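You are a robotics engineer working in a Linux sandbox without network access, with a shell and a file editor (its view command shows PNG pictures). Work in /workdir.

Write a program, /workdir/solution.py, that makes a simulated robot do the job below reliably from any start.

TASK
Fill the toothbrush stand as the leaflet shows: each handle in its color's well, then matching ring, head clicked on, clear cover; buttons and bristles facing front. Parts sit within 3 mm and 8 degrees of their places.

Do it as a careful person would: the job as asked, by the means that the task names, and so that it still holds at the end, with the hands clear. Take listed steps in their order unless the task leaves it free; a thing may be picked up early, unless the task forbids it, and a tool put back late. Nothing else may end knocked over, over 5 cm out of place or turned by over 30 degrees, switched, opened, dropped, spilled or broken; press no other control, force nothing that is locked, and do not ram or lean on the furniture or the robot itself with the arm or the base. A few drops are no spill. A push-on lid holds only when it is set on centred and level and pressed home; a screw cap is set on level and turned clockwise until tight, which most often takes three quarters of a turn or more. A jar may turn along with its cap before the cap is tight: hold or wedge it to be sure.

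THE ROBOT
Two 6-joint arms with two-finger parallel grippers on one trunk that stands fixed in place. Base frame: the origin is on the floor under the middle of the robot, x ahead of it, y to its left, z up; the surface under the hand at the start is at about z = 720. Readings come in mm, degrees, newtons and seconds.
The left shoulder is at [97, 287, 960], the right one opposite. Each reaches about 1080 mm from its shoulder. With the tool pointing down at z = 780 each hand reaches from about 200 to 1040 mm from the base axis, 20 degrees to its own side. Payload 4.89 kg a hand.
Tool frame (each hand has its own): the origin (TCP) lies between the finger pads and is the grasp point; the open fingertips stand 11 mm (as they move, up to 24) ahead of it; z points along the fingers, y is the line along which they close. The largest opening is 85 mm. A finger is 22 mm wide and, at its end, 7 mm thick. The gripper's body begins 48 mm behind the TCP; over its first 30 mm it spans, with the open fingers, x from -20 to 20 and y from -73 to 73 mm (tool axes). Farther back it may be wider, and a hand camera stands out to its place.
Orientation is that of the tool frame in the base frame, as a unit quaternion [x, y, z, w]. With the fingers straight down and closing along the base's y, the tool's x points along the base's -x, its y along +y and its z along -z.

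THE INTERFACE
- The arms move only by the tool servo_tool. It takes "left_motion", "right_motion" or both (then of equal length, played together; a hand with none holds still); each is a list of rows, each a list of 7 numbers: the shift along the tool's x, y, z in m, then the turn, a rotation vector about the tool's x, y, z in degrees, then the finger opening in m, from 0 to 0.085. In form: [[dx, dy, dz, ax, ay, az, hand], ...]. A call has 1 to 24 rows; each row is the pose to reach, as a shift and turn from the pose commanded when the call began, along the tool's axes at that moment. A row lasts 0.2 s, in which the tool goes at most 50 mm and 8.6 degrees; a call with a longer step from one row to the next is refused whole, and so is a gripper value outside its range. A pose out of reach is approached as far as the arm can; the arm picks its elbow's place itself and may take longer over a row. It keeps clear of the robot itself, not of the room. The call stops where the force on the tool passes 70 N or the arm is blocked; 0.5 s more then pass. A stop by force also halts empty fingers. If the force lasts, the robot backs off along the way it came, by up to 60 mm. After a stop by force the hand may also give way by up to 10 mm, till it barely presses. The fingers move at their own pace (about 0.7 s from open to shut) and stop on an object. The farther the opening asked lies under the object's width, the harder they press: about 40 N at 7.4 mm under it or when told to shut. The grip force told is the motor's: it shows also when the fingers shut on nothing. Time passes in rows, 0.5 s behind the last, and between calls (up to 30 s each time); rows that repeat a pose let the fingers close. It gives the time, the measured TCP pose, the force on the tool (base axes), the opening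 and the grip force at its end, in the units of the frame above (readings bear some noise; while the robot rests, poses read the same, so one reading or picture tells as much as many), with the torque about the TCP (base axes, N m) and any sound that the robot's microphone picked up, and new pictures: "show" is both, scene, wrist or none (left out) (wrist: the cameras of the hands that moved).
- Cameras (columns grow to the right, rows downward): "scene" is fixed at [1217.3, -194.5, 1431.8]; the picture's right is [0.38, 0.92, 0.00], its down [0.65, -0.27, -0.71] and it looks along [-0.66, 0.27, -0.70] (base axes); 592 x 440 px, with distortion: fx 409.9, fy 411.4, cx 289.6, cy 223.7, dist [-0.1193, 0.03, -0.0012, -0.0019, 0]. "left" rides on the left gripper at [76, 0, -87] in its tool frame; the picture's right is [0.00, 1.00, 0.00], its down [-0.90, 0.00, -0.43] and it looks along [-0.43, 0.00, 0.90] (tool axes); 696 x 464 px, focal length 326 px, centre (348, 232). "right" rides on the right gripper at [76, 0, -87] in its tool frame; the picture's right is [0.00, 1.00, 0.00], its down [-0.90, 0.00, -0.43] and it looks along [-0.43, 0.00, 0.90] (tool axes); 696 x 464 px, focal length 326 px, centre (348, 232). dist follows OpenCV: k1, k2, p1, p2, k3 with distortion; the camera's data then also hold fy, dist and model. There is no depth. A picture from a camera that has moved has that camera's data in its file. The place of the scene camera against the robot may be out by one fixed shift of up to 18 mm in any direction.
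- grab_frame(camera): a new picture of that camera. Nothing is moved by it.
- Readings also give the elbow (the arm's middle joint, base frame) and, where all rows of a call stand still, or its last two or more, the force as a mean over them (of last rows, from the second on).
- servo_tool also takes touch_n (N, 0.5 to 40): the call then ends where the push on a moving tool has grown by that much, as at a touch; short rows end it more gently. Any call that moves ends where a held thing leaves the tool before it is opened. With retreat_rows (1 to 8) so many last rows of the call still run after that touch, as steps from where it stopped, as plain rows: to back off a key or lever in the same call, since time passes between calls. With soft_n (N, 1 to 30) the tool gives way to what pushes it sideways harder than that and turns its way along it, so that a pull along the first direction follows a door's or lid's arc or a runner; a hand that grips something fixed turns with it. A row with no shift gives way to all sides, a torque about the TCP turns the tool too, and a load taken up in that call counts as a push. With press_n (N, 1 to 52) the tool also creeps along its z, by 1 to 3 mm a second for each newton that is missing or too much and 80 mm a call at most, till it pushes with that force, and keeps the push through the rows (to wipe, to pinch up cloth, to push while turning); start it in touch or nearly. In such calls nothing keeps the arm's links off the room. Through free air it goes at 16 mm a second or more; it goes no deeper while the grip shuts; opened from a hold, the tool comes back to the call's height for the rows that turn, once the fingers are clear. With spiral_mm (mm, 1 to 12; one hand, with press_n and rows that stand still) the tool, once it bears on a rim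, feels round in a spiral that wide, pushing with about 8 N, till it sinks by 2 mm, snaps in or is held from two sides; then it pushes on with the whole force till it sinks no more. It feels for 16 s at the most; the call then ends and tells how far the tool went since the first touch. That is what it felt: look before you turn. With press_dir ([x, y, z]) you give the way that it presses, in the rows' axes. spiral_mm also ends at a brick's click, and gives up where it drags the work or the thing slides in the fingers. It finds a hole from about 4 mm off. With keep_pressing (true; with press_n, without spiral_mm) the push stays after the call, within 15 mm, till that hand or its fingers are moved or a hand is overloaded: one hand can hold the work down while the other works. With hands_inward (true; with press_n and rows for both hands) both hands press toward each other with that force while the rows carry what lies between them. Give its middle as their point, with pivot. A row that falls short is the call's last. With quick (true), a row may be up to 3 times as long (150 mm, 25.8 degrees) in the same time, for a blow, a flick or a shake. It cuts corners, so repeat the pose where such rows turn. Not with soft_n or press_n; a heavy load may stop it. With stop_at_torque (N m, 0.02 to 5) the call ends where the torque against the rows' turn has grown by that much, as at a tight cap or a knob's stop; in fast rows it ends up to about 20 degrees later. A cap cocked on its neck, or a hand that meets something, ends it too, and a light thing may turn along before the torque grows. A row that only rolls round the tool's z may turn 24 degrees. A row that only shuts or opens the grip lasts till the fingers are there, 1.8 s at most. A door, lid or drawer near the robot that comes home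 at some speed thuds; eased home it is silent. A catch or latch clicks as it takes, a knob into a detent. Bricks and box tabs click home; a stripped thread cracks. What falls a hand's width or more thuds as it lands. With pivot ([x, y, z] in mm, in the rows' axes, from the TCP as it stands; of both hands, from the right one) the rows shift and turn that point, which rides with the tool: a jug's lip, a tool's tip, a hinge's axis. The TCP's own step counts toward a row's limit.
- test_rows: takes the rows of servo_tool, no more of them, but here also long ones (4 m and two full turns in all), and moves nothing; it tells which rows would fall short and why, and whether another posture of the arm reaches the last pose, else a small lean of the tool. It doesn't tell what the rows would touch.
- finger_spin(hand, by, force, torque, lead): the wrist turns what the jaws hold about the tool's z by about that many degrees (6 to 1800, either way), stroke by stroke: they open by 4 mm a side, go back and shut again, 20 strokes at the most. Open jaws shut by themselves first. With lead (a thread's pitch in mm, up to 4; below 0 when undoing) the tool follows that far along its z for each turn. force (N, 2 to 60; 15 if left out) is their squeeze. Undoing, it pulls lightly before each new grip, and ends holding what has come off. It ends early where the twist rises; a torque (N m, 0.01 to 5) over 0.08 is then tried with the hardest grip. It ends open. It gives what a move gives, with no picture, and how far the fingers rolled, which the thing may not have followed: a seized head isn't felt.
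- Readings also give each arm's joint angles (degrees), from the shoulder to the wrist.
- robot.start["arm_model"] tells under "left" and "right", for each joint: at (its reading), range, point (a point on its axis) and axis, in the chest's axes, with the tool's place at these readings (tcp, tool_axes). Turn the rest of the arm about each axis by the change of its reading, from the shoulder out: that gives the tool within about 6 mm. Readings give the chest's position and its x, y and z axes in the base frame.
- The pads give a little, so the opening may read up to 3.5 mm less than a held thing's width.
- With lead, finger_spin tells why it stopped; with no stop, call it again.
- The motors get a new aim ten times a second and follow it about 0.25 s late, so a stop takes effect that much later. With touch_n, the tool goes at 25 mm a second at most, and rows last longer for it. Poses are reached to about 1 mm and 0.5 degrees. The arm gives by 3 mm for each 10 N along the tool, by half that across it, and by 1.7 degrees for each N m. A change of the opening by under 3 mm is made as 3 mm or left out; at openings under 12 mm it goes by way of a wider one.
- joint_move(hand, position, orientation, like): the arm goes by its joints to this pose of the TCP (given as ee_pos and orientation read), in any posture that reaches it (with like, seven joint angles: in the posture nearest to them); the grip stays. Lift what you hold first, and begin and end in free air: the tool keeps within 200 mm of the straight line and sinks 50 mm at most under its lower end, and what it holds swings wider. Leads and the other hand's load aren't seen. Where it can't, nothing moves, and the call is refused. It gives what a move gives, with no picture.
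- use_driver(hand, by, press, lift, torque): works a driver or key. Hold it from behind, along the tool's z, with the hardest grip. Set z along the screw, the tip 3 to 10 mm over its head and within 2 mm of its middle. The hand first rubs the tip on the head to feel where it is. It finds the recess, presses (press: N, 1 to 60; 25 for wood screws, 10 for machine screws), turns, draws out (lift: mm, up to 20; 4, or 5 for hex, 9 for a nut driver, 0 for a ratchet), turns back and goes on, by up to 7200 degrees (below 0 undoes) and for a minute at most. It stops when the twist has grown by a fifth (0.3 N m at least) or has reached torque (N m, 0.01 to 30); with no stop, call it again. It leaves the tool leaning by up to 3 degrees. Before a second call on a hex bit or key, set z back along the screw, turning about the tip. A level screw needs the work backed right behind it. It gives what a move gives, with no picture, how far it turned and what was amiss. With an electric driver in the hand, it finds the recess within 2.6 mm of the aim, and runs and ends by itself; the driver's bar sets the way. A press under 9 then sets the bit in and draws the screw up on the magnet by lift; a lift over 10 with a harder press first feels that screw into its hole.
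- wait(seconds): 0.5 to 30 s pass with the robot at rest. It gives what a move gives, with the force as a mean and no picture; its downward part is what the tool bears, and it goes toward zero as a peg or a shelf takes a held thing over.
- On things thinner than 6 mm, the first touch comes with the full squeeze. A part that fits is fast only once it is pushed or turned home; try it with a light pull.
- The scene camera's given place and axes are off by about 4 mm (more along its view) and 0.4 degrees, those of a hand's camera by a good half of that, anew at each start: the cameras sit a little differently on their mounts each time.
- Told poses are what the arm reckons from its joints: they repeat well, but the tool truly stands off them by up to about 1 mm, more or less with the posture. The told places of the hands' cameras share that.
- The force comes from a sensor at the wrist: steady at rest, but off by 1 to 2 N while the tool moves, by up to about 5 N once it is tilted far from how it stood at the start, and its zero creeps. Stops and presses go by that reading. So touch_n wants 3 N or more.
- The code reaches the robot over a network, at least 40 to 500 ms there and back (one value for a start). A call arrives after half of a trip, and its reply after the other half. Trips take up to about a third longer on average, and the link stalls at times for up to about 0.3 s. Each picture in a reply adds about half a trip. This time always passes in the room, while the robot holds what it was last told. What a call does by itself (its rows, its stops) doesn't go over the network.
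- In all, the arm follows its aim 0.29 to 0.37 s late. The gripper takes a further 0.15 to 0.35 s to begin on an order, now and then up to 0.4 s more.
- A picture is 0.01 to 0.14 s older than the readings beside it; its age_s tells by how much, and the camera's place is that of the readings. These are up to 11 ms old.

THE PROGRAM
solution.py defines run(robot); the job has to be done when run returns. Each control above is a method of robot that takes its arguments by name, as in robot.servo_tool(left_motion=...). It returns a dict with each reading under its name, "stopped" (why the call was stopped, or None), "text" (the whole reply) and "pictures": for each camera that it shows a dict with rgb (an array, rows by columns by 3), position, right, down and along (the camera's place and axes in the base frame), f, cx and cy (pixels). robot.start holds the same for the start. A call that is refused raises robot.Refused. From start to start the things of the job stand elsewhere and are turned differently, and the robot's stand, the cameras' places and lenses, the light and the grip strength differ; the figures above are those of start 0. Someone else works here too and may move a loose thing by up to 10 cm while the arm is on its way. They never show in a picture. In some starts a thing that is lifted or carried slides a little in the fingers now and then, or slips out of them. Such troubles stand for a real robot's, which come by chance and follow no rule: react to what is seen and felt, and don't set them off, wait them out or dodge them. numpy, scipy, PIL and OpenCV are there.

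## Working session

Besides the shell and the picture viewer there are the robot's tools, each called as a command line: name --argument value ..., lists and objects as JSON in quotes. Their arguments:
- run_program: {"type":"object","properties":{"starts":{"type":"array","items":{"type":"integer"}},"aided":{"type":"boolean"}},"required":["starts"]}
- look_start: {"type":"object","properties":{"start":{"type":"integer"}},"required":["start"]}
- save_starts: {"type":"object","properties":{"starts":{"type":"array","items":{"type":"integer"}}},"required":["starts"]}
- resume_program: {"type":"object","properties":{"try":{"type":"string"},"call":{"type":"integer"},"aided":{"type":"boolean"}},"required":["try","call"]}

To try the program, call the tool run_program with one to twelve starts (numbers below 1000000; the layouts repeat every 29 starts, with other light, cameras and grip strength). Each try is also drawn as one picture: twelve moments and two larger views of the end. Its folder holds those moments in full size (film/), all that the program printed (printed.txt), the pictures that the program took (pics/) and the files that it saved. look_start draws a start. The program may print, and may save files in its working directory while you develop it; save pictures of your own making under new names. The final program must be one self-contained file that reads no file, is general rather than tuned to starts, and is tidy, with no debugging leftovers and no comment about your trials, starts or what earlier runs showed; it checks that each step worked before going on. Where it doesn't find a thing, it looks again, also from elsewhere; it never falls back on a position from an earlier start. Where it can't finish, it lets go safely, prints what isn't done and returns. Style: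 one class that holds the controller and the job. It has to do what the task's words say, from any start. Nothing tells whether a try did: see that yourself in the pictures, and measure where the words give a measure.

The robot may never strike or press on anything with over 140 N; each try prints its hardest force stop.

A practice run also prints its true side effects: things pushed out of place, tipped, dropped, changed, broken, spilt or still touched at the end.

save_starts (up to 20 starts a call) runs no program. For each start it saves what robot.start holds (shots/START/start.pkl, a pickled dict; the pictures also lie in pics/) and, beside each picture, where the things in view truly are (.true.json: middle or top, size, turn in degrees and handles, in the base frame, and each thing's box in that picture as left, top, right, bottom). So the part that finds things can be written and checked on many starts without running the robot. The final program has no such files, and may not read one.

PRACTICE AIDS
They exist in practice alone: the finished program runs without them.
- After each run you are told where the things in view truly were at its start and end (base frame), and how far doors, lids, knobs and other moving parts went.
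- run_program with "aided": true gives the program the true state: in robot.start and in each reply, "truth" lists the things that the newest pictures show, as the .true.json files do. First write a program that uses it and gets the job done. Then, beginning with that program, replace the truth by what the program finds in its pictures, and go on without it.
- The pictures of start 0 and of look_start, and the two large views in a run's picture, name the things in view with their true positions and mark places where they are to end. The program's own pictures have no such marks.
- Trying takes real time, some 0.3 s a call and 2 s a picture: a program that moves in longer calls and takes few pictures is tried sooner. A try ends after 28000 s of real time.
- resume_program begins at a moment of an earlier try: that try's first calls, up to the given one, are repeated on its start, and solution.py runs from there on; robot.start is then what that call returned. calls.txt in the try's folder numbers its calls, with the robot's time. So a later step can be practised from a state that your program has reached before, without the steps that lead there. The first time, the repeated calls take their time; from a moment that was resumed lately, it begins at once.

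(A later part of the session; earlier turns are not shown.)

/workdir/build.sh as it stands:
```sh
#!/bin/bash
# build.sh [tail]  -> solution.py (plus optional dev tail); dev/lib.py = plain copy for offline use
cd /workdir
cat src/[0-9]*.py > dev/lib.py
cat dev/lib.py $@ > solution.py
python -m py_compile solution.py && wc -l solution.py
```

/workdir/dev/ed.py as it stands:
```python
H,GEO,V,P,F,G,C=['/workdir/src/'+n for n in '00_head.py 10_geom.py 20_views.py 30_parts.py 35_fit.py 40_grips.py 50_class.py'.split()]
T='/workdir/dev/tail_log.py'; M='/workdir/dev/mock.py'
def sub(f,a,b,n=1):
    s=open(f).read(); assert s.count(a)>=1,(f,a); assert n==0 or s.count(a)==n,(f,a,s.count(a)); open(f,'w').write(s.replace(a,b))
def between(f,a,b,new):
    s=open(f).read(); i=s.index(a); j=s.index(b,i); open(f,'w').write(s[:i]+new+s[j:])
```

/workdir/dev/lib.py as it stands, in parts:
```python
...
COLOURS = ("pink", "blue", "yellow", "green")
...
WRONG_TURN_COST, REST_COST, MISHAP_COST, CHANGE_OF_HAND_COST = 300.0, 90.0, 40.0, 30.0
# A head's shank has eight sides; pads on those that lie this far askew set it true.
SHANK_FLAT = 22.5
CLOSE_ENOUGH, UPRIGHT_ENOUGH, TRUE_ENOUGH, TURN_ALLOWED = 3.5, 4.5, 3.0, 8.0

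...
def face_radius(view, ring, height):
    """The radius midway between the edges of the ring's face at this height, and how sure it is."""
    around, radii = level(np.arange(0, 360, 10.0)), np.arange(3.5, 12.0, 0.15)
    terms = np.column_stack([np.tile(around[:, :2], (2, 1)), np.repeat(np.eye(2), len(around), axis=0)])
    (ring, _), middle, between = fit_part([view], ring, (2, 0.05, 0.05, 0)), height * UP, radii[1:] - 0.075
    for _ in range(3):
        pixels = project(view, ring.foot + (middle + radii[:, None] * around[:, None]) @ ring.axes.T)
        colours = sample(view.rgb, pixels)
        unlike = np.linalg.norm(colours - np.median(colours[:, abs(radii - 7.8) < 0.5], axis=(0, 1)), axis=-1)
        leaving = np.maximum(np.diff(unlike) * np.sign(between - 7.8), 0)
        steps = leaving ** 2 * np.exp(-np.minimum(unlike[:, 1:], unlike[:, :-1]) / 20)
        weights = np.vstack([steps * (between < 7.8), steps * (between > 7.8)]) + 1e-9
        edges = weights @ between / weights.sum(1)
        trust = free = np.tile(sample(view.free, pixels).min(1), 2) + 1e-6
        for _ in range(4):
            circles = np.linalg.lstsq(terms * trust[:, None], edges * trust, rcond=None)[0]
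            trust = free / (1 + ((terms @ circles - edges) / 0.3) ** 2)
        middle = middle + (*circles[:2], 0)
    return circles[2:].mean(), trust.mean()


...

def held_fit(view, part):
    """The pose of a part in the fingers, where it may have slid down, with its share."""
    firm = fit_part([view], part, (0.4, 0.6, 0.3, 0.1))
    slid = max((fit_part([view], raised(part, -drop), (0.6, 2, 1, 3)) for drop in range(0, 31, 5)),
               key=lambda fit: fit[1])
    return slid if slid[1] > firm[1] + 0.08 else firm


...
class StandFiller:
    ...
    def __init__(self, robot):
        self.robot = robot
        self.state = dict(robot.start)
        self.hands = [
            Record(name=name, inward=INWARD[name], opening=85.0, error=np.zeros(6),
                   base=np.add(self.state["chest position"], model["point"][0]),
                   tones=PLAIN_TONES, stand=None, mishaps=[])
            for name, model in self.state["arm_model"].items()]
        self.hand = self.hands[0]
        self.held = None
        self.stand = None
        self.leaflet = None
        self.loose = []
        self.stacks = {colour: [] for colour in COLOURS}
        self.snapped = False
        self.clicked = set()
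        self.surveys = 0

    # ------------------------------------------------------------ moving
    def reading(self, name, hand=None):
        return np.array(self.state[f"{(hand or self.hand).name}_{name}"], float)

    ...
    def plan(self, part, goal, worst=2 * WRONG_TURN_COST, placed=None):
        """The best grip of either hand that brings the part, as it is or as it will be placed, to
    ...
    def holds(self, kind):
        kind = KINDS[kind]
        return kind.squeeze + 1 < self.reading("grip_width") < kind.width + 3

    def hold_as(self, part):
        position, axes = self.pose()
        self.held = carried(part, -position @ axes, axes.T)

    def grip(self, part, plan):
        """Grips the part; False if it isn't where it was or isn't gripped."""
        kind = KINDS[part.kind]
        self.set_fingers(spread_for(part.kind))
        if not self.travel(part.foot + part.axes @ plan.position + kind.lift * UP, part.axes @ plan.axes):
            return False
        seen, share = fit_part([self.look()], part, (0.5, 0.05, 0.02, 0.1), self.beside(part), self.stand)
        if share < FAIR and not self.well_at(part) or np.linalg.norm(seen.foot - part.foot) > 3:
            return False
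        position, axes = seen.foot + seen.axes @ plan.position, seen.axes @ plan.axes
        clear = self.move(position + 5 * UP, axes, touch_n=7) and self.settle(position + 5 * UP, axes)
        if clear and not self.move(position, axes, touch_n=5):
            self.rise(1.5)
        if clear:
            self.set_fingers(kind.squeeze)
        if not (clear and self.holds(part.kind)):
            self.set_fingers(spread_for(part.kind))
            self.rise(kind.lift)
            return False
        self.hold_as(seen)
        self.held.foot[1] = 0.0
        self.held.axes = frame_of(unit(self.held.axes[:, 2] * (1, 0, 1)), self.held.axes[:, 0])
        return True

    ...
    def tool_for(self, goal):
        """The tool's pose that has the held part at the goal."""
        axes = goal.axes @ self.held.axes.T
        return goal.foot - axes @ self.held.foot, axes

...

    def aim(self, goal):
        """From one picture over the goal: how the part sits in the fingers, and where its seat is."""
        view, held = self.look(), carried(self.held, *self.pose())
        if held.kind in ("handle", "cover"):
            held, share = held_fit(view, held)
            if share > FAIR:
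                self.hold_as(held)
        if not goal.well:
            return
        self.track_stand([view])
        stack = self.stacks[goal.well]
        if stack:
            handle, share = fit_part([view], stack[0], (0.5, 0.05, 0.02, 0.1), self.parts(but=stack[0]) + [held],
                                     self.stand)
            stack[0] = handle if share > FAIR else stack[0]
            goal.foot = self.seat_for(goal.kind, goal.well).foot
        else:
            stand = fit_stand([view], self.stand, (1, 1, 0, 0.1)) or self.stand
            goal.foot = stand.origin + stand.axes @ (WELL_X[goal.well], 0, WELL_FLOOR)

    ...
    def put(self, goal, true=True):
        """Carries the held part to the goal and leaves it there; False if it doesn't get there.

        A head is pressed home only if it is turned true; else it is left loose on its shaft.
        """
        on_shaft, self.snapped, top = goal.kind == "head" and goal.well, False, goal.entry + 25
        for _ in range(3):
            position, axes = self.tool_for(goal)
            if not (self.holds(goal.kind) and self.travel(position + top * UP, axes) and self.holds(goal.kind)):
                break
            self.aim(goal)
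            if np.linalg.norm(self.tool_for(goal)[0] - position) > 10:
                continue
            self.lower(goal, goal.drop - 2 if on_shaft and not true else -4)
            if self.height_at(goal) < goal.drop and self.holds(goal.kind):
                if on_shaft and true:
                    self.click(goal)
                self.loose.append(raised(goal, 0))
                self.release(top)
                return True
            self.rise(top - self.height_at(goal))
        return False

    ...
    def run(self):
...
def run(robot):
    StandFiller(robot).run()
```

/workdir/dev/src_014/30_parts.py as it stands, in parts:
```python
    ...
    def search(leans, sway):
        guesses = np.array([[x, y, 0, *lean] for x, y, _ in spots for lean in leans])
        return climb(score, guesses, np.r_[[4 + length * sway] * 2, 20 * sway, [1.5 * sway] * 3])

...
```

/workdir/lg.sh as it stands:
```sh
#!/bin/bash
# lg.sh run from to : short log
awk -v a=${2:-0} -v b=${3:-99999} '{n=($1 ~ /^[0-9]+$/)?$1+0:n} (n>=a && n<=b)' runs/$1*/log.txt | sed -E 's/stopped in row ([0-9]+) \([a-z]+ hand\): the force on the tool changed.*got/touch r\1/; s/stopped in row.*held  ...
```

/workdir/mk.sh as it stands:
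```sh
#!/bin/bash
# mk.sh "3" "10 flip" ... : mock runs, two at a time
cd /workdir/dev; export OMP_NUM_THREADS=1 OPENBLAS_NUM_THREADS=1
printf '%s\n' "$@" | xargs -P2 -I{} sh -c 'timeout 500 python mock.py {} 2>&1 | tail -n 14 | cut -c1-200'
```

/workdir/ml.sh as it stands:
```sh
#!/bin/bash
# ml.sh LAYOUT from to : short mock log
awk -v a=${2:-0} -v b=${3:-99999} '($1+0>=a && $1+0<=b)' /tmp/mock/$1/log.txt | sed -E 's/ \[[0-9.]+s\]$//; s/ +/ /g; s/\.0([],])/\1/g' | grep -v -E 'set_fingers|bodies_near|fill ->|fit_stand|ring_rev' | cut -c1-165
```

```bash
cd /workdir; ./build.sh; cat /tmp/h2.txt
```

```text
1705 solution.py
016 10 112 handle true 1.0  | old T0.5 s0.43 dz-1.5 | new T0.5 s0.43 dz-1.5 | wide T11.1 s0.57 dz-2.8
016 10 772 cover true 0.0  | old T0.2 s0.70 dz-1.1 | new T0.2 s0.70 dz-1.1 | wide T7.8 s0.91 dz-2.3
016 11 513 handle true 0.0  | old T3.5 s0.55 dz4.9 | new T0.2 s0.46 dz2.1 | wide T6.6 s0.57 dz0.3
016 11 584 handle true 0.0  | old T0.4 s0.48 dz2.3 | new T0.4 s0.48 dz2.3 | wide T3.9 s0.58 dz3.1
016 25 140 handle true 3.0  | old T1.1 s0.38 dz18.3 | new T0.9 s0.49 dz-2.1 | wide T3.0 s0.67 dz-4.9
016 25 150 handle true 3.0  | old T4.4 s0.66 dz2.8 | new T0.1 s0.45 dz-0.9
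016 25 161 handle true 3.0  | old T4.2 s0.80 dz-0.5 | new T0.2 s0.60 dz-3.1
016 3 84 handle true 1.0  | old T0.9 s0.78 dz-1.8 | new T0.4 s0.78 dz-1.4 | wide T6.2 s0.79 dz0.5
016 3 90 handle true 3.0  | old T3.9 s0.81 dz0.6 | new T0.4 s0.59 dz10.5
016 3 100 handle true 3.0  | old T4.0 s0.81 dz0.4 | new T0.7 s0.63 dz11.1 | wide T3.4 s0.83 dz-1.6
016 3 332 handle true 0.0  | old T4.7 s0.50 dz1.5 | new T0.3 s0.41 dz-1.0 | wide T11.3 s0.54 dz-2.1
017 11 191 handle true 0.0  | old T3.5 s0.81 dz-3.7 | new T0.6 s0.71 dz-3.0 | wide T8.9 s0.85 dz-5.7
017 14 140 handle true 1.0  | old T1.0 s0.50 dz-2.4 | new T1.0 s0.50 dz-2.4 | wide T4.0 s0.61 dz-3.7
017 14 504 cover true 0.0  | old T0.3 s0.88 dz-1.2 | new T0.3 s0.88 dz-1.2 | wide T3.7 s0.96 dz-1.3
017 14 580 cover true 0.0  | old T2.1 s0.98 dz-2.6 | new T0.6 s0.87 dz-2.8 | wide T2.1 s0.98 dz-2.6
017 25 572 cover true 0.0  | old T3.3 s0.88 dz-1.8 | new T0.2 s0.74 dz-1.5 | wide T5.4 s0.91 dz-1.6
017 5 172 handle true 0.0  | old T0.4 s0.45 dz-2.3 | new T0.4 s0.45 dz-2.3 | wide T17.9 s0.57 dz1.4
018 18 196 handle true 0.0  | old T0.7 s0.67 dz-0.5 | new T0.7 s0.67 dz-0.5 | wide T10.2 s0.81 dz-2.6
018 20 192 handle true 0.0  | old T0.1 s0.52 dz-1.8 | new T0.1 s0.52 dz-1.8 | wide T18.6 s0.69 dz1.7
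018 20 864 cover true 0.0  | old T0.2 s0.60 dz-1.7 | new T0.2 s0.60 dz-1.7 | wide T6.5 s0.80 dz-2.2
020 53 188 handle true 0.0  | old T0.3 s0.52 dz-1.1 | new T0.3 s0.52 dz-1.1 | wide T19.4 s0.61 dz3.6
020 58 888 cover true 0.0  | old T1.0 s0.77 dz-1.1 | new T0.2 s0.74 dz-1.0 | wide T3.0 s0.79 dz-1.1
024 151 528 cover true 1.0  | old T0.1 s0.68 dz-0.4 | new T0.1 s0.68 dz-0.4 | wide T3.8 s0.78 dz1.1
024 299 117 handle true 1.0  | old T3.7 s0.51 dz-0.4 | new T1.0 s0.40 dz-1.5 | wide T3.7 s0.51 dz-0.4
024 299 150 handle true 8.0  | old T1.3 s0.62 dz0.5 | new T0.7 s0.51 dz0.3 | wide T1.2 s0.64 dz2.0
024 299 183 handle true 13.0  | old T2.3 s0.61 dz0.2 | new T0.1 s0.52 dz0.7 | wide T4.2 s0.63 dz0.7
024 299 216 handle true 16.0  | old T3.7 s0.54 dz-0.4 | new T0.3 s0.45 dz0.5 | wide T13.6 s0.68 dz0.5
024 299 276 handle true 0.0  | old T0.2 s0.40 dz-0.1 | new T0.2 s0.40 dz-0.1 | wide T7.5 s0.57 dz-0.2
024 299 764 cover true 0.0  | old T3.5 s0.63 dz-0.7 | new T0.9 s0.48 dz-1.0 | wide T4.6 s0.78 dz-1.0
024 509 583 cover true 0.0  | old T2.2 s0.95 dz-0.7 | new T0.3 s0.90 dz-1.6 | wide T2.2 s0.95 dz-0.7
024 926 144 handle true 1.0  | old T0.4 s0.48 dz-1.2 | new T0.4 s0.48 dz-1.2 | wide T18.2 s0.61 dz2.3
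old 218 [0.44 1.91 4.71] [ 1.34  3.25 18.31]
new 218 [0.43 1.1  2.85] [ 1.51  3.58 11.11]
wide 58 [ 0.74 17.32 19.44] [1.78 4.23 5.68]
```

```bash
cd /workdir; python - <<'EOF'
import glob,re,collections
C=collections.Counter()
for f in sorted(glob.glob('runs/01[7-9]*/log.txt')+glob.glob('runs/02*/log.txt')):
    L=open(f).read().split('\n'); run=f.split('/')[1]
    for i,l in enumerate(L):
        m=re.search(r'aim .*nominal <(\w*) (\w+) ',l)
        if m:
            j=next((j for j in range(i+1,len(L)) if ' lower ' in L[j] or ' aim ' in L[j]),None)
            if j is None or ' aim ' in L[j]: continue
            t=sum('! stopped' in x for x in L[i:j]); h=float(re.search(r'h=(\S+)',L[j])[1]); C[m[2]]+=1
            if t>1: print(run[:3],run[9:],l.split()[0],m[2],'touches',t,'h',h)
print(C)
EOF
```

```text
017 14 537 cover touches 7 h 0.8
017 14 580 cover touches 3 h -1.1
017 25 366 head touches 2 h 11.1
017 5 114 handle touches 3 h 0.5
018 11 837 cover touches 13 h 69.7
018 11 870 cover touches 13 h 69.8
018 11 903 cover touches 13 h 69.8
018 18 731 cover touches 2 h -2.2
018 18 858 cover touches 13 h 79.4
018 18 891 cover touches 13 h 79.9
018 18 924 cover touches 13 h 79.6
018 20 864 cover touches 3 h -0.0
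018 21 593 head touches 2 h 12.3
020 58 259 handle touches 2 h -0.7
020 62 924 cover touches 2 h 0.3
024 299 117 handle touches 13 h 27.8
024 299 150 handle touches 13 h 28.1
024 299 183 handle touches 13 h 27.7
024 299 764 cover touches 3 h 1.0
024 509 583 cover touches 3 h -0.3
Counter({'cover': 81, 'handle': 71, 'head': 70, 'ring': 68})
```

```bash
cd /workdir/dev; python - <<'EOF'
from ed import *
sub(F,'''def held_fit(view, part):
    """The pose of a part in the fingers, where it may have slid down, with its share."""''','''def held_fit(view, part, lean):
    """The pose of a part in the fingers, where it may have slid down and leant by about so much,
    with its share."""''')
sub(F,"(0.6, 2, 1, 3)","(0.6, 2, lean, 3)")
sub(H,'''# A head's shank has eight sides; pads on those that lie this far askew set it true.
SHANK_FLAT = 22.5
''','''# A head's shank has eight sides; pads on those that lie this far askew set it true, and then
# stand less far apart than this.
SHANK_FLAT, SHANK_WIDTH = 22.5, 12.65
''')
sub(C,'''        self.clicked = set()
''','''        self.clicked = set()
        self.shank_width = SHANK_WIDTH
''')
sub(C,'''    def hold_as(self, part):''','''    def holds_true(self, plan):
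        """False if a head that is to be set true is held by its shank's edges. As the pads' give
        varies, each refusal widens the limit a little."""
        if plan.goal.kind == "head" and plan.goal.well and plan.true and self.reading("grip_width") > self.shank_width:
            self.shank_width += 0.1
            return False
        return True

    def hold_as(self, part):''')
sub(C,"if not (clear and self.holds(part.kind)):","if not (clear and self.holds(part.kind) and self.holds_true(plan)):")
sub(C,'''    def aim(self, goal):
        """From one picture over the goal: how the part sits in the fingers, and where its seat is."""''','''    def aim(self, goal, jammed):
        """From one picture over the goal: how the part sits in the fingers, and where its seat is.

        Glare can feign a lean, so a part on its way to a well counts as upright till it has jammed.
        """''')
sub(C,"held, share = held_fit(view, held)","held, share = held_fit(view, held, 1.0 if jammed or not goal.well else 0.1)")
sub(C,'''        for _ in range(3):
            position, axes = self.tool_for(goal)''','''        for attempt in range(3):
            position, axes = self.tool_for(goal)''')
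sub(C,"            self.aim(goal)\n","            self.aim(goal, attempt > 0)\n")
EOF
cd ..; ./build.sh; grep -n "width" dev/mock.py | cut -c1-220
```

```text
1719 solution.py
38:        for n,h in w.h.items(): r.update({n+'_ee_pos':h.p.round(1).tolist(),n+'_orientation':Rotation.from_matrix(h.A).as_quat().tolist(),n+'_grip_width':h.w,n+'_contact_force':[0,0,h.F],n+'_finger_force':0})
81:                if op<KINDS[p.kind].width:
83:                    ins=(abs(pts[:,0])<11)&(abs(pts[:,1])<12)&(pts[:,2]>-10)&(pts[:,2]<fingertip(KINDS[p.kind].width)+3)
85:                        h.held=p; h.w=KINDS[p.kind].width; h.rel=carried(p,-h.p@h.A,h.A.T); h.rel.foot[1]-=pts[ins,1].mean(); w.takes+=1; h.gone=0
```

```bash
cd /workdir; sed -i '85s/h.w=KINDS\[p.kind\].width;/h.w=KINDS[p.kind].width if p.kind!="head" else float(np.random.choice([12.4,12.4,12.8,13.2]));/' dev/mock.py; ./mk.sh 6 "0 slip=2,6" "3 slide=1,2" "10 twist" "25 slide=13,14" "21 slip=9,10"; ./build.sh dev/tail_log.py
```

```text
== layout 6 {}
== 6 OK calls 548 shots 145 takes 22 t 920 real 85
== layout 3 {'slide': '1,2'}
  [76] slide 1
  [100] slide 2
  [247] HAND HITS handle [711. -37. 738.] -1
  [247] HAND HITS handle [711. -37. 738.] -3
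== 3 OK calls 493 shots 132 takes 18 t 824 real 51
== layout 10 {'twist': 1}
== 10 ['head [587.  13. 861.] T0'] calls 705 shots 183 takes 30 t 1228 real 124
== layout 25 {'slide': '13,14'}
  [364] slide 14
== 25 OK calls 549 shots 144 takes 21 t 909 real 79
== layout 0 {'slip': '2,6'}
  [96] slip 2
  [96] handle lies at [254.  58. 734.] heading 52 front up -0.3
  [197] slip 6
  [197] handle lies at [229.  85. 734.] heading -108 front up -0.4
== 0 OK calls 568 shots 153 takes 20 t 979 real 425
== layout 21 {'slip': '9,10'}
  [190] HAND HITS handle [587.  63. 738.] -1
  [295] slip 9
  [295] head lies at [595.  -2. 739.] heading 39 front up 0.0
  [329] slip 10
  [329] head lies at [596. -75. 739.] heading 141 front up 0.0
== 21 OK calls 597 shots 159 takes 21 t 1020 real 224
1852 solution.py
```

```bash
cd /workdir; grep -n "twist" dev/mock.py | cut -c1-240; n=$(grep -n "fill (head pink)" /tmp/mock/10/log.txt | head -1 | cut -d: -f2 | awk '{print $1}'); ./ml.sh 10 $n $((n+85)) | cut -c1-140 | head -50
```

```text
75:                if 'twist' in args and p.kind in FRONTED and rng.uniform()<.5: p.axes=p.axes@turn(rng.normal()*8*UP)
 353 best_fit ((v351 v353)) -> (<green handle 773,13.1,808.6 y-0.0 T0.0@-139> 0.68) TRUE [773. 13. 808.5] y0 T0 d[0. 0.1 0.1] 
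 353 face_front () -> None
 353 > fill (head pink) t=616
 357 best_fit ((v355 v357)) -> (< head 590,-87,768.0 y25.0 T0.0@-46> 0.97) TRUE [590. -87. 768.] y25 T0 d[ 0. -0. 0.] 
 357 plan_for () -> <plan right c20 pos[-7.8 -3.23 30.12] tilt8 cam22 trueTrue to pink>
 360 fit_part ((v360)) -> (< head 590,-87,768.0 y25.0 T0.0@-46> 0.97) TRUE [590. -87. 768.] y25 T0 d[-0. -0. 0.]
 365 grip () -> False
 369 best_fit ((v367 v369)) -> (< head 590,-87.1,768.0 y25.5 T0.0@-26> 0.98) TRUE [590. -87. 768.] y25 T0 d[-0. -0.1 -0. ] 
 369 plan_for () -> <plan right c31 pos[-7.8 -3.23 30.12] tilt8 cam-158 trueTrue to pink>
 373 fit_part ((v373)) -> (< head 590,-87,768.0 y25.5 T0.0@-27> 0.98) TRUE [590. -87. 768.] y25 T0 d[-0. -0. -0.]
 380 fit_part ((v380)) -> (<pink handle 587,13.1,808.5 y0.2 T0.1@-89> 0.65) TRUE [587. 13. 808.5] y0 T0 d[0. 0.1 0. ]
 380 aim () -> None nominal < head 587,12.9,940.1 y-0.0 T0.0@172> TRUE [587. 13. 940.] y0 T0 d[-0. -0.1 0.1] goal [587.02 13. 861.04]
 382 ! touch None at [583.8, 20.9, 903.1] F[0, 0, 1]
 382 lower () -> None h=12.0 at [583.8 20.9 903.1] F[0. 0. 1.] grip 12.4 0.0
 385 ! None snap at [583.8, 20.9, 891.1] F[0, 0, np.float64(30.699999999999996)]
 386 click () -> None h=0.9 at [583.8 20.9 892. ] F[0. 0. 0.] grip 12.4 0.0
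 392 best_fit ((v390 v392)) -> (< head 587,13,897.0 y-6.5 T0.0@-103> 0.90) TRUE [587. 13. 897.] y-6 T0 d[-0. 0. 0.] 
 396 fit_part ((v396)) -> (< head 587,13,897.0 y-6.5 T0.0@-103> 0.95) TRUE [587. 13. 897.] y-6 T0 d[-0. 0. 0.]
 401 grip () -> False
 405 best_fit ((v403 v405)) -> (<pink handle 587,13.1,808.5 y0.2 T0.1@-96> 0.74) TRUE [587. 13. 808.5] y0 T0 d[-0. 0.1 0. ] 
 409 best_fit ((v407 v409)) -> (< head 587,13,897.0 y-6.8 T0.0@-82> 0.92) TRUE [587. 13. 897.] y-6 T0 d[ 0. -0. 0.] 
 412 fit_part ((v412)) -> (< head 587,13,897.0 y-6.8 T0.0@-83> 0.98) TRUE [587. 13. 897.] y-6 T0 d[-0. 0. 0.]
 422 best_fit ((v420 v422)) -> (<pink handle 586.9,13.1,808.5 y0.5 T0.1@-49> 0.72) TRUE [587. 13. 808.5] y0 T0 d[-0.1 0.1 0. ] 
 426 best_fit ((v424 v426)) -> (< head 587,13,897.0 y-6.8 T0.0@-80> 0.92) TRUE [587. 13. 897.] y-6 T0 d[ 0. -0. 0.] 
 429 fit_part ((v429)) -> (< head 587,13,897.0 y-6.8 T0.0@-80> 0.97) TRUE [587. 13. 897.] y-6 T0 d[-0. 0. 0.]
 434 grip () -> False
 438 best_fit ((v436 v438)) -> (<pink handle 587.1,13.1,808.5 y0.1 T0.1@-121> 0.74) TRUE [587. 13. 808.5] y0 T0 d[0.1 0.1 0. ] 
```

```bash
cd /workdir/dev; python - <<'EOF'
from ed import *
between(C,'    def holds_true(','    def hold_as(','''    def holds_true(self, plan):
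        """False if a head that is to be pressed home is held by its shank's edges. As the pads' give
        varies, each refusal widens the limit a little."""
        to_press = plan.goal.kind == "head" and plan.true and plan.goal.well in set(COLOURS) - self.clicked
        if to_press and self.reading("grip_width") > self.shank_width:
            self.shank_width += 0.1
            return False
        return True

''')
EOF
cd ..; ./build.sh; ./mk.sh "10 twist" 19; ./build.sh dev/tail_log.py
```

```text
1720 solution.py
== layout 19 {}
  [122] out of range left [-10.  70.  10.  10. 100. 150.]
  [262] HAND HITS handle [773.  63. 738.] -1
== 19 OK calls 546 shots 144 takes 21 t 926 real 86
== layout 10 {'twist': 1}
== 10 OK calls 633 shots 163 takes 26 t 1094 real 130
1853 solution.py
```

run_program --starts '[151,299,179,185]' --aided true

```text
start 151: the program ran to its end; ended at 1231 s after 624 calls; force stops 0; side effects: none; picture: runs/026_start151/film.png
truly, at the start (base frame, mm): pink sonic handle middle [880.0, 118.0, 803.0], turned -30.0 degrees; pink name ring middle [512.0, -100.0, 724.0], turned -107.0 degrees; brush cover middle [491.0, 232.0, 733.0], turned -2.0 degrees; blue sonic handle middle [480.0, 118.0, 803.0], turned 40.0 degrees; blue name ring middle [861.0, -15.0, 736.0], turned -31.0 degrees; brush cover middle [487.0, 6.0, 775.0], turned -158.0 degrees; yellow sonic handle middle [955.0, 118.0, 803.0], turned 60.0 degrees; yellow name ring middle [412.0, -67.0, 736.0], turned 27.0 degrees; brush cover middle [598.0, -83.0, 775.0], turned -45.0 degrees; green sonic handle middle [405.0, 118.0, 803.0], turned -55.0 degrees; green name ring middle [874.0, -94.0, 731.0], turned 65.0 degrees; brush cover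 middle [948.0, -49.0, 775.0], turned 102.0 degrees; sonic brush head middle [590.0, 13.0, 768.0], turned 25.0 degrees; sonic brush head middle [650.0, 13.0, 768.0], turned -40.0 degrees; sonic brush head middle [710.0, 12.0, 768.0], turned 10.0 degrees; sonic brush head middle [770.0, 13.0, 768.0], turned 55.0 degrees
truly, at the end (base frame, mm): pink sonic handle middle [587.0, 113.0, 809.0], turned -1.0 degrees; brush cover middle [586.0, 113.0, 896.0], turned -96.0 degrees; blue sonic handle middle [649.0, 113.0, 809.0], turned 0.0 degrees; brush cover middle [649.0, 112.0, 896.0], turned -158.0 degrees; yellow sonic handle middle [712.0, 113.0, 809.0], turned -2.0 degrees; brush cover middle [712.0, 113.0, 896.0], turned -30.0 degrees; green sonic handle middle [773.0, 113.0, 809.0], turned 0.0 degrees; green name ring middle [773.0, 113.0, 857.0], turned -165.0 degrees; brush cover middle [773.0, 114.0, 896.0], turned 116.0 degrees; sonic brush head middle [773.0, 112.0, 897.0], turned -1.0 degrees

start 299: the program ran to its end; ended at 1237 s after 635 calls; force stops 0; side effects: none; picture: runs/026_start299/film.png
truly, at the start (base frame, mm): pink sonic handle middle [880.0, 68.0, 803.0], turned -30.0 degrees; pink name ring middle [450.0, -109.0, 736.0], turned -80.0 degrees; brush cover middle [601.0, 166.0, 763.0], turned -159.0 degrees; blue sonic handle middle [480.0, 68.0, 803.0], turned 40.0 degrees; blue name ring middle [880.0, -87.0, 736.0], turned 0.0 degrees; brush cover middle [466.0, 115.0, 775.0], turned -100.0 degrees; yellow sonic handle middle [955.0, 68.0, 803.0], turned 60.0 degrees; yellow name ring middle [516.0, -151.0, 724.0], turned 107.0 degrees; brush cover middle [899.0, 125.0, 775.0], turned -144.0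 degrees; green sonic handle middle [405.0, 68.0, 803.0], turned -55.0 degrees; green name ring middle [815.0, -87.0, 736.0], turned 0.0 degrees; brush cover middle [931.0, -82.0, 775.0], turned 54.0 degrees; sonic brush head middle [590.0, -37.0, 768.0], turned 25.0 degrees; sonic brush head middle [650.0, -37.0, 768.0], turned -40.0 degrees; sonic brush head middle [710.0, -38.0, 768.0], turned 10.0 degrees; sonic brush head middle [770.0, -37.0, 768.0], turned 55.0 degrees
truly, at the end (base frame, mm): pink sonic handle middle [587.0, 63.0, 809.0], turned 1.0 degrees; brush cover middle [588.0, 63.0, 896.0], turned -114.0 degrees; blue sonic handle middle [649.0, 63.0, 809.0], turned 0.0 degrees; brush cover middle [649.0, 63.0, 896.0], turned -96.0 degrees; yellow sonic handle middle [712.0, 63.0, 809.0], turned 0.0 degrees; brush cover middle [711.0, 63.0, 896.0], turned -145.0 degrees; green sonic handle middle [773.0, 62.0, 809.0], turned -2.0 degrees; brush cover middle [774.0, 63.0, 896.0], turned 68.0 degrees

start 179: the program ran to its end; ended at 2258 s after 872 calls; force stops 0; side effects: none; picture: runs/026_start179/film.png
truly, at the start (base frame, mm): pink sonic handle middle [880.0, 68.0, 803.0], turned -30.0 degrees; pink name ring middle [553.0, -160.0, 724.0], turned -34.0 degrees; brush cover middle [437.0, -59.0, 775.0], turned 102.0 degrees; blue sonic handle middle [480.0, 68.0, 803.0], turned 40.0 degrees; blue name ring middle [803.0, -202.0, 724.0], turned -8.0 degrees; brush cover middle [528.0, 165.0, 763.0], turned 149.0 degrees; yellow sonic handle middle [955.0, 68.0, 803.0], turned 60.0 degrees; yellow name ring middle [391.0, -143.0, 730.0], turned 180.0 degrees; brush cover middle [912.0, 132.0, 775.0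], turned 139.0 degrees; green sonic handle middle [405.0, 68.0, 803.0], turned -55.0 degrees; green name ring middle [815.0, -87.0, 736.0], turned 0.0 degrees; brush cover middle [764.0, 176.0, 745.0], turned 11.0 degrees; sonic brush head middle [590.0, -37.0, 768.0], turned 25.0 degrees; sonic brush head middle [650.0, -37.0, 768.0], turned -40.0 degrees; sonic brush head middle [710.0, -38.0, 768.0], turned 10.0 degrees; sonic brush head middle [770.0, -37.0, 768.0], turned 55.0 degrees
truly, at the end (base frame, mm): pink sonic handle middle [587.0, 63.0, 809.0], turned 1.0 degrees; brush cover middle [437.0, -59.0, 775.0], turned 102.0 degrees; blue sonic handle middle [649.0, 63.0, 809.0], turned 0.0 degrees; blue name ring middle [650.0, 63.0, 857.0], turned 76.0 degrees; brush cover middle [587.0, 63.0, 896.0], turned 135.0 degrees; yellow sonic handle middle [711.0, 63.0, 809.0], turned 0.0 degrees; brush cover middle [773.0, 64.0, 896.0], turned 139.0 degrees; green sonic handle middle [773.0, 64.0, 809.0], turned -1.0 degrees; brush cover middle [712.0, 62.0, 896.0], turned 88.0 degrees; sonic brush head middle [650.0, -37.0, 768.0], turned -40.0 degrees
Not done: the ring at the blue well.
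Not done: the head at the blue well.
Not done: the cover at the blue well.

start 185: the program ran to its end; ended at 1261 s after 672 calls; force stops 0; side effects: none; picture: runs/026_start185/film.png
truly, at the start (base frame, mm): pink sonic handle middle [930.0, 18.0, 803.0], turned -30.0 degrees; pink name ring middle [453.0, -193.0, 731.0], turned 29.0 degrees; brush cover middle [573.0, 97.0, 763.0], turned -70.0 degrees; blue sonic handle middle [530.0, 18.0, 803.0], turned 40.0 degrees; blue name ring middle [916.0, -230.0, 724.0], turned -93.0 degrees; brush cover middle [487.0, -108.0, 775.0], turned 35.0 degrees; yellow sonic handle middle [1005.0, 18.0, 803.0], turned 60.0 degrees; yellow name ring middle [494.0, -173.0, 736.0], turned 40.0 degrees; brush cover middle [937.0, 126.0, 733.0], turned -179.0 degrees; green sonic handle middle [455.0, 18.0, 803.0], turned -55.0 degrees; green name ring middle [865.0, -137.0, 736.0], turned 0.0 degrees; brush cover middle [760.0, 78.0, 775.0], turned 3.0 degrees; sonic brush head middle [640.0, -87.0, 768.0], turned 25.0 degrees; sonic brush head middle [700.0, -87.0, 768.0], turned -40.0 degrees; sonic brush head middle [760.0, -87.0, 768.0], turned 10.0 degrees; sonic brush head middle [820.0, -87.0, 768.0], turned 55.0 degrees
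truly, at the end (base frame, mm): pink sonic handle middle [637.0, 13.0, 809.0], turned 1.0 degrees; brush cover middle [638.0, 14.0, 896.0], turned -71.0 degrees; blue sonic handle middle [699.0, 13.0, 809.0], turned 0.0 degrees; blue name ring middle [700.0, 13.0, 857.0], turned -63.0 degrees; brush cover middle [823.0, 14.0, 896.0], turned 34.0 degrees; yellow sonic handle middle [761.0, 13.0, 809.0], turned -2.0 degrees; brush cover middle [761.0, 13.0, 896.0], turned 123.0 degrees; green sonic handle middle [823.0, 13.0, 809.0], turned -1.0 degrees; green name ring middle [823.0, 14.0, 857.0], turned 15.0 degrees; brush cover middle [700.0, 12.0, 896.0], turned 168.0 degrees; sonic brush head middle [823.0, 13.0, 897.0], turned 0.0 degrees
```

```bash
cd /workdir; ./build.sh; python dev/sm.py 026 | cut -c1-200 | grep -v -E '^[0-9]+ (handle|ring|cover) [a-z]+: (\(ha-?[0-9]+/-?[0-9]+\) )?P[lr][0-9]+ h-?[012]( \(ha-?[0-2]/-?[0-2]\))?$'
```

```text
1720 solution.py
== 026_start151
SURVEY
283 ring green: Pr61 Pr34 h-1 (ha-0/0)
327 head pink: (he27/25) Pr5 h12 click2/12.4 (he-0/1)
365 head blue: (he-41/-40) Pr7 h13 click1/12.4 (he0/0)
404 head yellow: (he12/10) Pr38 GRIP-F (he14/13) Pr57 h12 click2/12.4 (he-0/0)
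457 head green: (he54/55) Pr18 h13 click1/12.4 (he-1/-1)
== 026_start179
SURVEY
127 handle yellow: (ha61/60) Pl53 (ha63/60) Pl23 h-1 (ha-3/-3) (ha-0/0)
213 ring pink: Pl102>rest GRIP-F Pr118>rest Pr81>rest h1 Pr108 h6 (ha1/1)
288 ring blue: Pr2 SLIP h32 PUT-F ASIDE SURVEY Pr43 GRIP-F NOPLAN SURVEY NOPLAN SURVEY NOPLAN SURVEY NOPLAN SURVEY Pr45 GRIP-F Pr89 GRIP-F Pr80 GRIP-F Pr63 GRIP-F
541 ring blue: NOPLAN SURVEY NOPLAN SURVEY NOPLAN SURVEY NOPLAN SURVEY NOPLAN
637 head pink: (he27/25) Pr5 h12 click1/12.5 (he1/1)
673 head yellow: (he12/10) Pr11 h12 click1/12.5 (he2/1)
709 head green: (he54/55) Pr13 h13 click-5/12.5 (he2/1)
780 cover yellow: Pr38>rest h2 Pr69 h1
833 cover green: Pl30 Pl0 h-1
== 026_start185
SURVEY
122 handle yellow: (ha62/60) Pl114 (ha61/60) Pl85 h-3 (ha-2/-2)
217 ring blue: Pr30 Pr0 h2 (ha0/0)
331 head pink: (he26/25) Pr6 h14 click2/12.6 (he-1/0)
367 head blue: (he-41/-40) Pr7 GRIP-F (he-41/-40) Pr16 h12 click0/12.6 (he1/0)
424 head yellow: (he12/10) Pr39 GRIP-F (he11/10) Pr61 h12 click2/12.6 (he-1/0)
478 head green: (he54/55) Pr16 h12 click1/12.6 (he-0/0)
582 cover yellow: Pr99>rest h-2 Pr67 h1
== 026_start299
SURVEY
123 handle yellow: (ha62/60) Pl53 (ha64/60) Pl22 h-0 (ha-4/-4) (ha1/1)
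354 head pink: (he26/25) Pl8 h12 click0/12.5 (he0/0)
389 head blue: (he-41/-40) Pl9 h11 click0/12.5 (he-0/0)
427 head yellow: (he11/10) Pl37 h12 click0/12.5 (he-1/-1)
463 head green: (he55/55) Pl20 h12 click0/12.5 (he-0/0)
595 cover green: Pr35 Pr5 h-1
```

```bash
cd /workdir; W=150 ./lg.sh 026_start179 288 470 | grep -v "cover \|head \|green ring\|yellow ring" | head -50; W=150 ./lg.sh 026_start179 213 262 | head -24
```

```text
 288 best_fit (<pink handle 587.8,62.3,807.0 y0.8 T0.4@82> 0.53) y1 T0 d[ 0.8 0.3 -2. ] 
 288 face_front 
 288 > fill (ring blue) t=655
 292 best_fit (<blue ring 802.9,-201.6,725.2 y179.5 T4.8@-104> 0.97) y-8 T0 d[-0.1 0.4 1.2] [-0.55, -0.54, -0.01, -0.19, -0.02, -0.02, -0.28, -0.08, -
 292 plan_for <plan right c2 pos[ 0. 0. 26.35] tilt0 cam90 trueFalse to blue>
 295 fit_part (<blue ring 802.2,-200.7,725.2 y179.5 T4.8@-104> 0.96) y-8 T0 d[-0.8 1.3 1.2]
 307 fit_part (<blue handle 649.3,63.7,807.0 y0 T0.1@149> 0.65) y0 T0 d[ 0.3 0.7 -2. ]
 307 aim  y24 T5 d[-0.9 -0.4 1.4]
 312 ! LEFT F[-1.9, -0.5, 0]
 312 lower  h=31.7 F[-1.9 -0.5 0. ] grip 14.3 0.1
 313 put False
 313 set_aside False
 332 survey 
 <blue ring 648,49.6,775.3 y-179.6 T57.5@-95> y76 T0 d[ -1. -13.4 -81.7]
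 337 best_fit (<blue ring 648.3,48.8,775.4 y-179.4 T59.7@-91> 0.94) y76 T0 d[ -0.7 -14.2 -81.6] [-0.07, -0.08, -0.03, -0.04, 0.01, 0, 0, -0.04, -0.08,
 337 plan_for <plan right c43 pos[ 7.65 -0.13 26.3 ] tilt38 cam179 trueFalse to blue>
 342 fit_part (<blue ring 648.3,48.8,775.4 y-179.4 T59.7@-91> 0.00) y76 T0 d[ -0.7 -14.2 -81.6]
 342 grip False
 348 best_fit (<blue ring 647.6,48.7,775.5 y92.2 T68.5@174> 0.82) y76 T0 d[ -1.4 -14.3 -81.5] [-0.1, -0.1, -0.01, -0, -0, 0, 0.03, -0.02, -0.07, -0.08
 348 plan_for 
 368 survey 
 <blue ring 653.5,76,768.5 y90 T0.0@117> y76 T0 d[ 4.5 13. -88.5]
 372 best_fit (<blue ring 660.7,59.1,768.6 y90 T0.0@-110> 0.76) y76 T0 d[ 11.7 -3.9 -88.4] [-0.11, -0.07, -0.07, -0.01, 0.01, 0.01, -0.08, 0.01, -0.03
 372 plan_for 
 390 survey 
 <blue ring 654.1,51.7,768.6 y90 T0.0@128> y76 T0 d[ 5.1 -11.3 -88.4]
 394 best_fit (<blue ring 638.7,58.8,768.6 y90 T0.0@7> 0.57) y76 T0 d[-10.3 -4.2 -88.4] [-0.1, -0.06, -0.04, -0.03, 0, 0, -0.03, -0.02, -0.07, -0.11, 
 394 plan_for 
 411 survey 
 <blue ring 641.3,50.9,775.5 y142.7 T75.0@-124> y76 T0 d[ -7.7 -12.1 -81.5]
 416 best_fit (<blue ring 639.6,50.5,775.5 y53 T104.7@-57> 0.95) y76 T0 d[ -9.4 -12.5 -81.5] [-0.05, -0.1, -0.04, -0.03, -0.02, 0.02, 0.02, -0.02, -0.
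 416 plan_for 
 435 survey 
 <blue ring 648.6,49.5,775.4 y-179.6 T59.2@-94> y76 T0 d[ -0.4 -13.5 -81.6]
 440 best_fit (<blue ring 649.8,47.5,775.5 y-179.5 T62.5@-87> 0.97) y76 T0 d[ 0.8 -15.5 -81.5] [-0.08, -0.06, -0.03, -0.02, 0.02, 0, 0.03, -0.01, -0.0
 440 plan_for <plan right c45 pos[ 7.65 0.15 26.3 ] tilt38 cam1 trueFalse to blue>
 443 fit_part (<blue ring 649.8,47.6,775.5 y-179.5 T62.5@-87> 0.00) y76 T0 d[ 0.8 -15.4 -81.5]
 443 grip False
 448 best_fit (<blue ring 653,46.9,775.5 y169.2 T75.4@-75> 0.79) y76 T0 d[ 4. -16.1 -81.5] [-0.11, -0.05, -0.01, -0.06, -0.02, 0, 0.04, -0, -0.08, -0.
 448 plan_for <plan right c89 pos[ 9.44 1.17 26.96] tilt23 cam7 trueFalse to blue>
 451 fit_part (<blue ring 652.8,48.4,775.5 y169.2 T75.4@-75> 0.00) y76 T0 d[ 3.8 -14.6 -81.5]
 451 grip False
 456 best_fit (<blue ring 654.9,47.8,775.4 y165 T78.8@-65> 0.83) y76 T0 d[ 5.9 -15.2 -81.6] [-0.11, -0.09, -0.04, -0.02, -0, 0, -0.01, -0.02, -0.06, -
 456 plan_for <plan right c80 pos[13.82 6.2 25.08] tilt52 cam24 trueFalse to blue>
 459 fit_part (<blue ring 654.4,48.7,775.4 y165 T78.8@-65> 0.00) y76 T0 d[ 5.4 -14.3 -81.6]
 459 grip False
 464 best_fit (<blue ring 655.2,48.6,775.5 y176.8 T71.3@-69> 0.94) y76 T0 d[ 6.2 -14.4 -81.5] [-0.08, -0.1, 0, -0.08, -0, 0.02, 0.04, -0.01, -0, -0.08
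 464 plan_for <plan right c63 pos[ 9.41 1.38 26.96] tilt23 cam-172 trueFalse to blue>
 469 fit_part (<blue ring 655.2,48.6,775.5 y176.8 T71.3@-69> 0.00) y76 T0 d[ 6.2 -14.4 -81.5]
 469 grip False
 213 best_fit (<green handle 773.1,62.4,807.0 y-1.3 T0.2@75> 0.64) y-1 T0 d[ 0.1 0.4 -2. ] 
 213 face_front 
 213 > fill (ring pink) t=488
 218 best_fit (<pink ring 553,-160.1,723.0 y90 T180.0@158> 0.93) y-34 T180 d[ 0. -0.1 -1. ] [-0.56, -0.56]
 218 plan_for <plan left c102 pos[-11.87 9.41 -17.08] tilt128 cam-38 trueFalse to <pink ring 545.1,-86.8,741.2 y113.4 T90.0@-67>>
 219 travel ([ 541.14 -169.51 799.09]) -> False
 219 grip False
 223 best_fit (<pink ring 552.9,-160,723.0 y90 T180.0@175> 0.91) y-34 T180 d[-0.1 -0. -1. ] [-0.5, -0.5]
 223 plan_for <plan right c118 pos[ 14.59 10.14 -14.92] tilt120 cam-145 trueFalse to <pink ring 545.1,-86.8,741.2 y130.2 T90.0@-50>>
 229 best_fit (<pink ring 553.4,-159.8,723.8 y90 T180.0@111> 0.62) y-34 T180 d[ 0.4 0.2 -0.2] [-0.49, -0.56]
 229 plan_for <plan right c81 pos[ 11.75 9.56 -17.08] tilt128 cam-141 trueFalse to <pink ring 546.3,-86.8,740.8 y-24.1 T90.0@156>>
 232 fit_part (<pink ring 551.9,-157.7,723.8 y90 T180.0@112> 0.98) y-34 T180 d[-1.1 2.3 -0.2]
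 244 aim  y-115 T90 d[ 0.2 0. -1.8]
 250 lower  h=0.8 F[-0.3 -2.1 -0.2] grip 20.3 18.6
 257 best_fit (<pink ring 546.8,-87.8,740.9 y-25.1 T91.5@157> 0.99) y-114 T90 d[ 0.8 0.2 -1.1] [-0.11, -0.11, -0.06, 0, 0.02, -0.07, -0.14, -0.15, -0.
 257 plan_for <plan right c108 pos[12.42 17.07 14.5 ] tilt45 cam-126 trueFalse to pink>
 260 fit_part (<pink ring 548.2,-89,740.9 y-25.1 T91.5@157> 0.98) y-114 T90 d[ 2.2 -1. -1.1]
```

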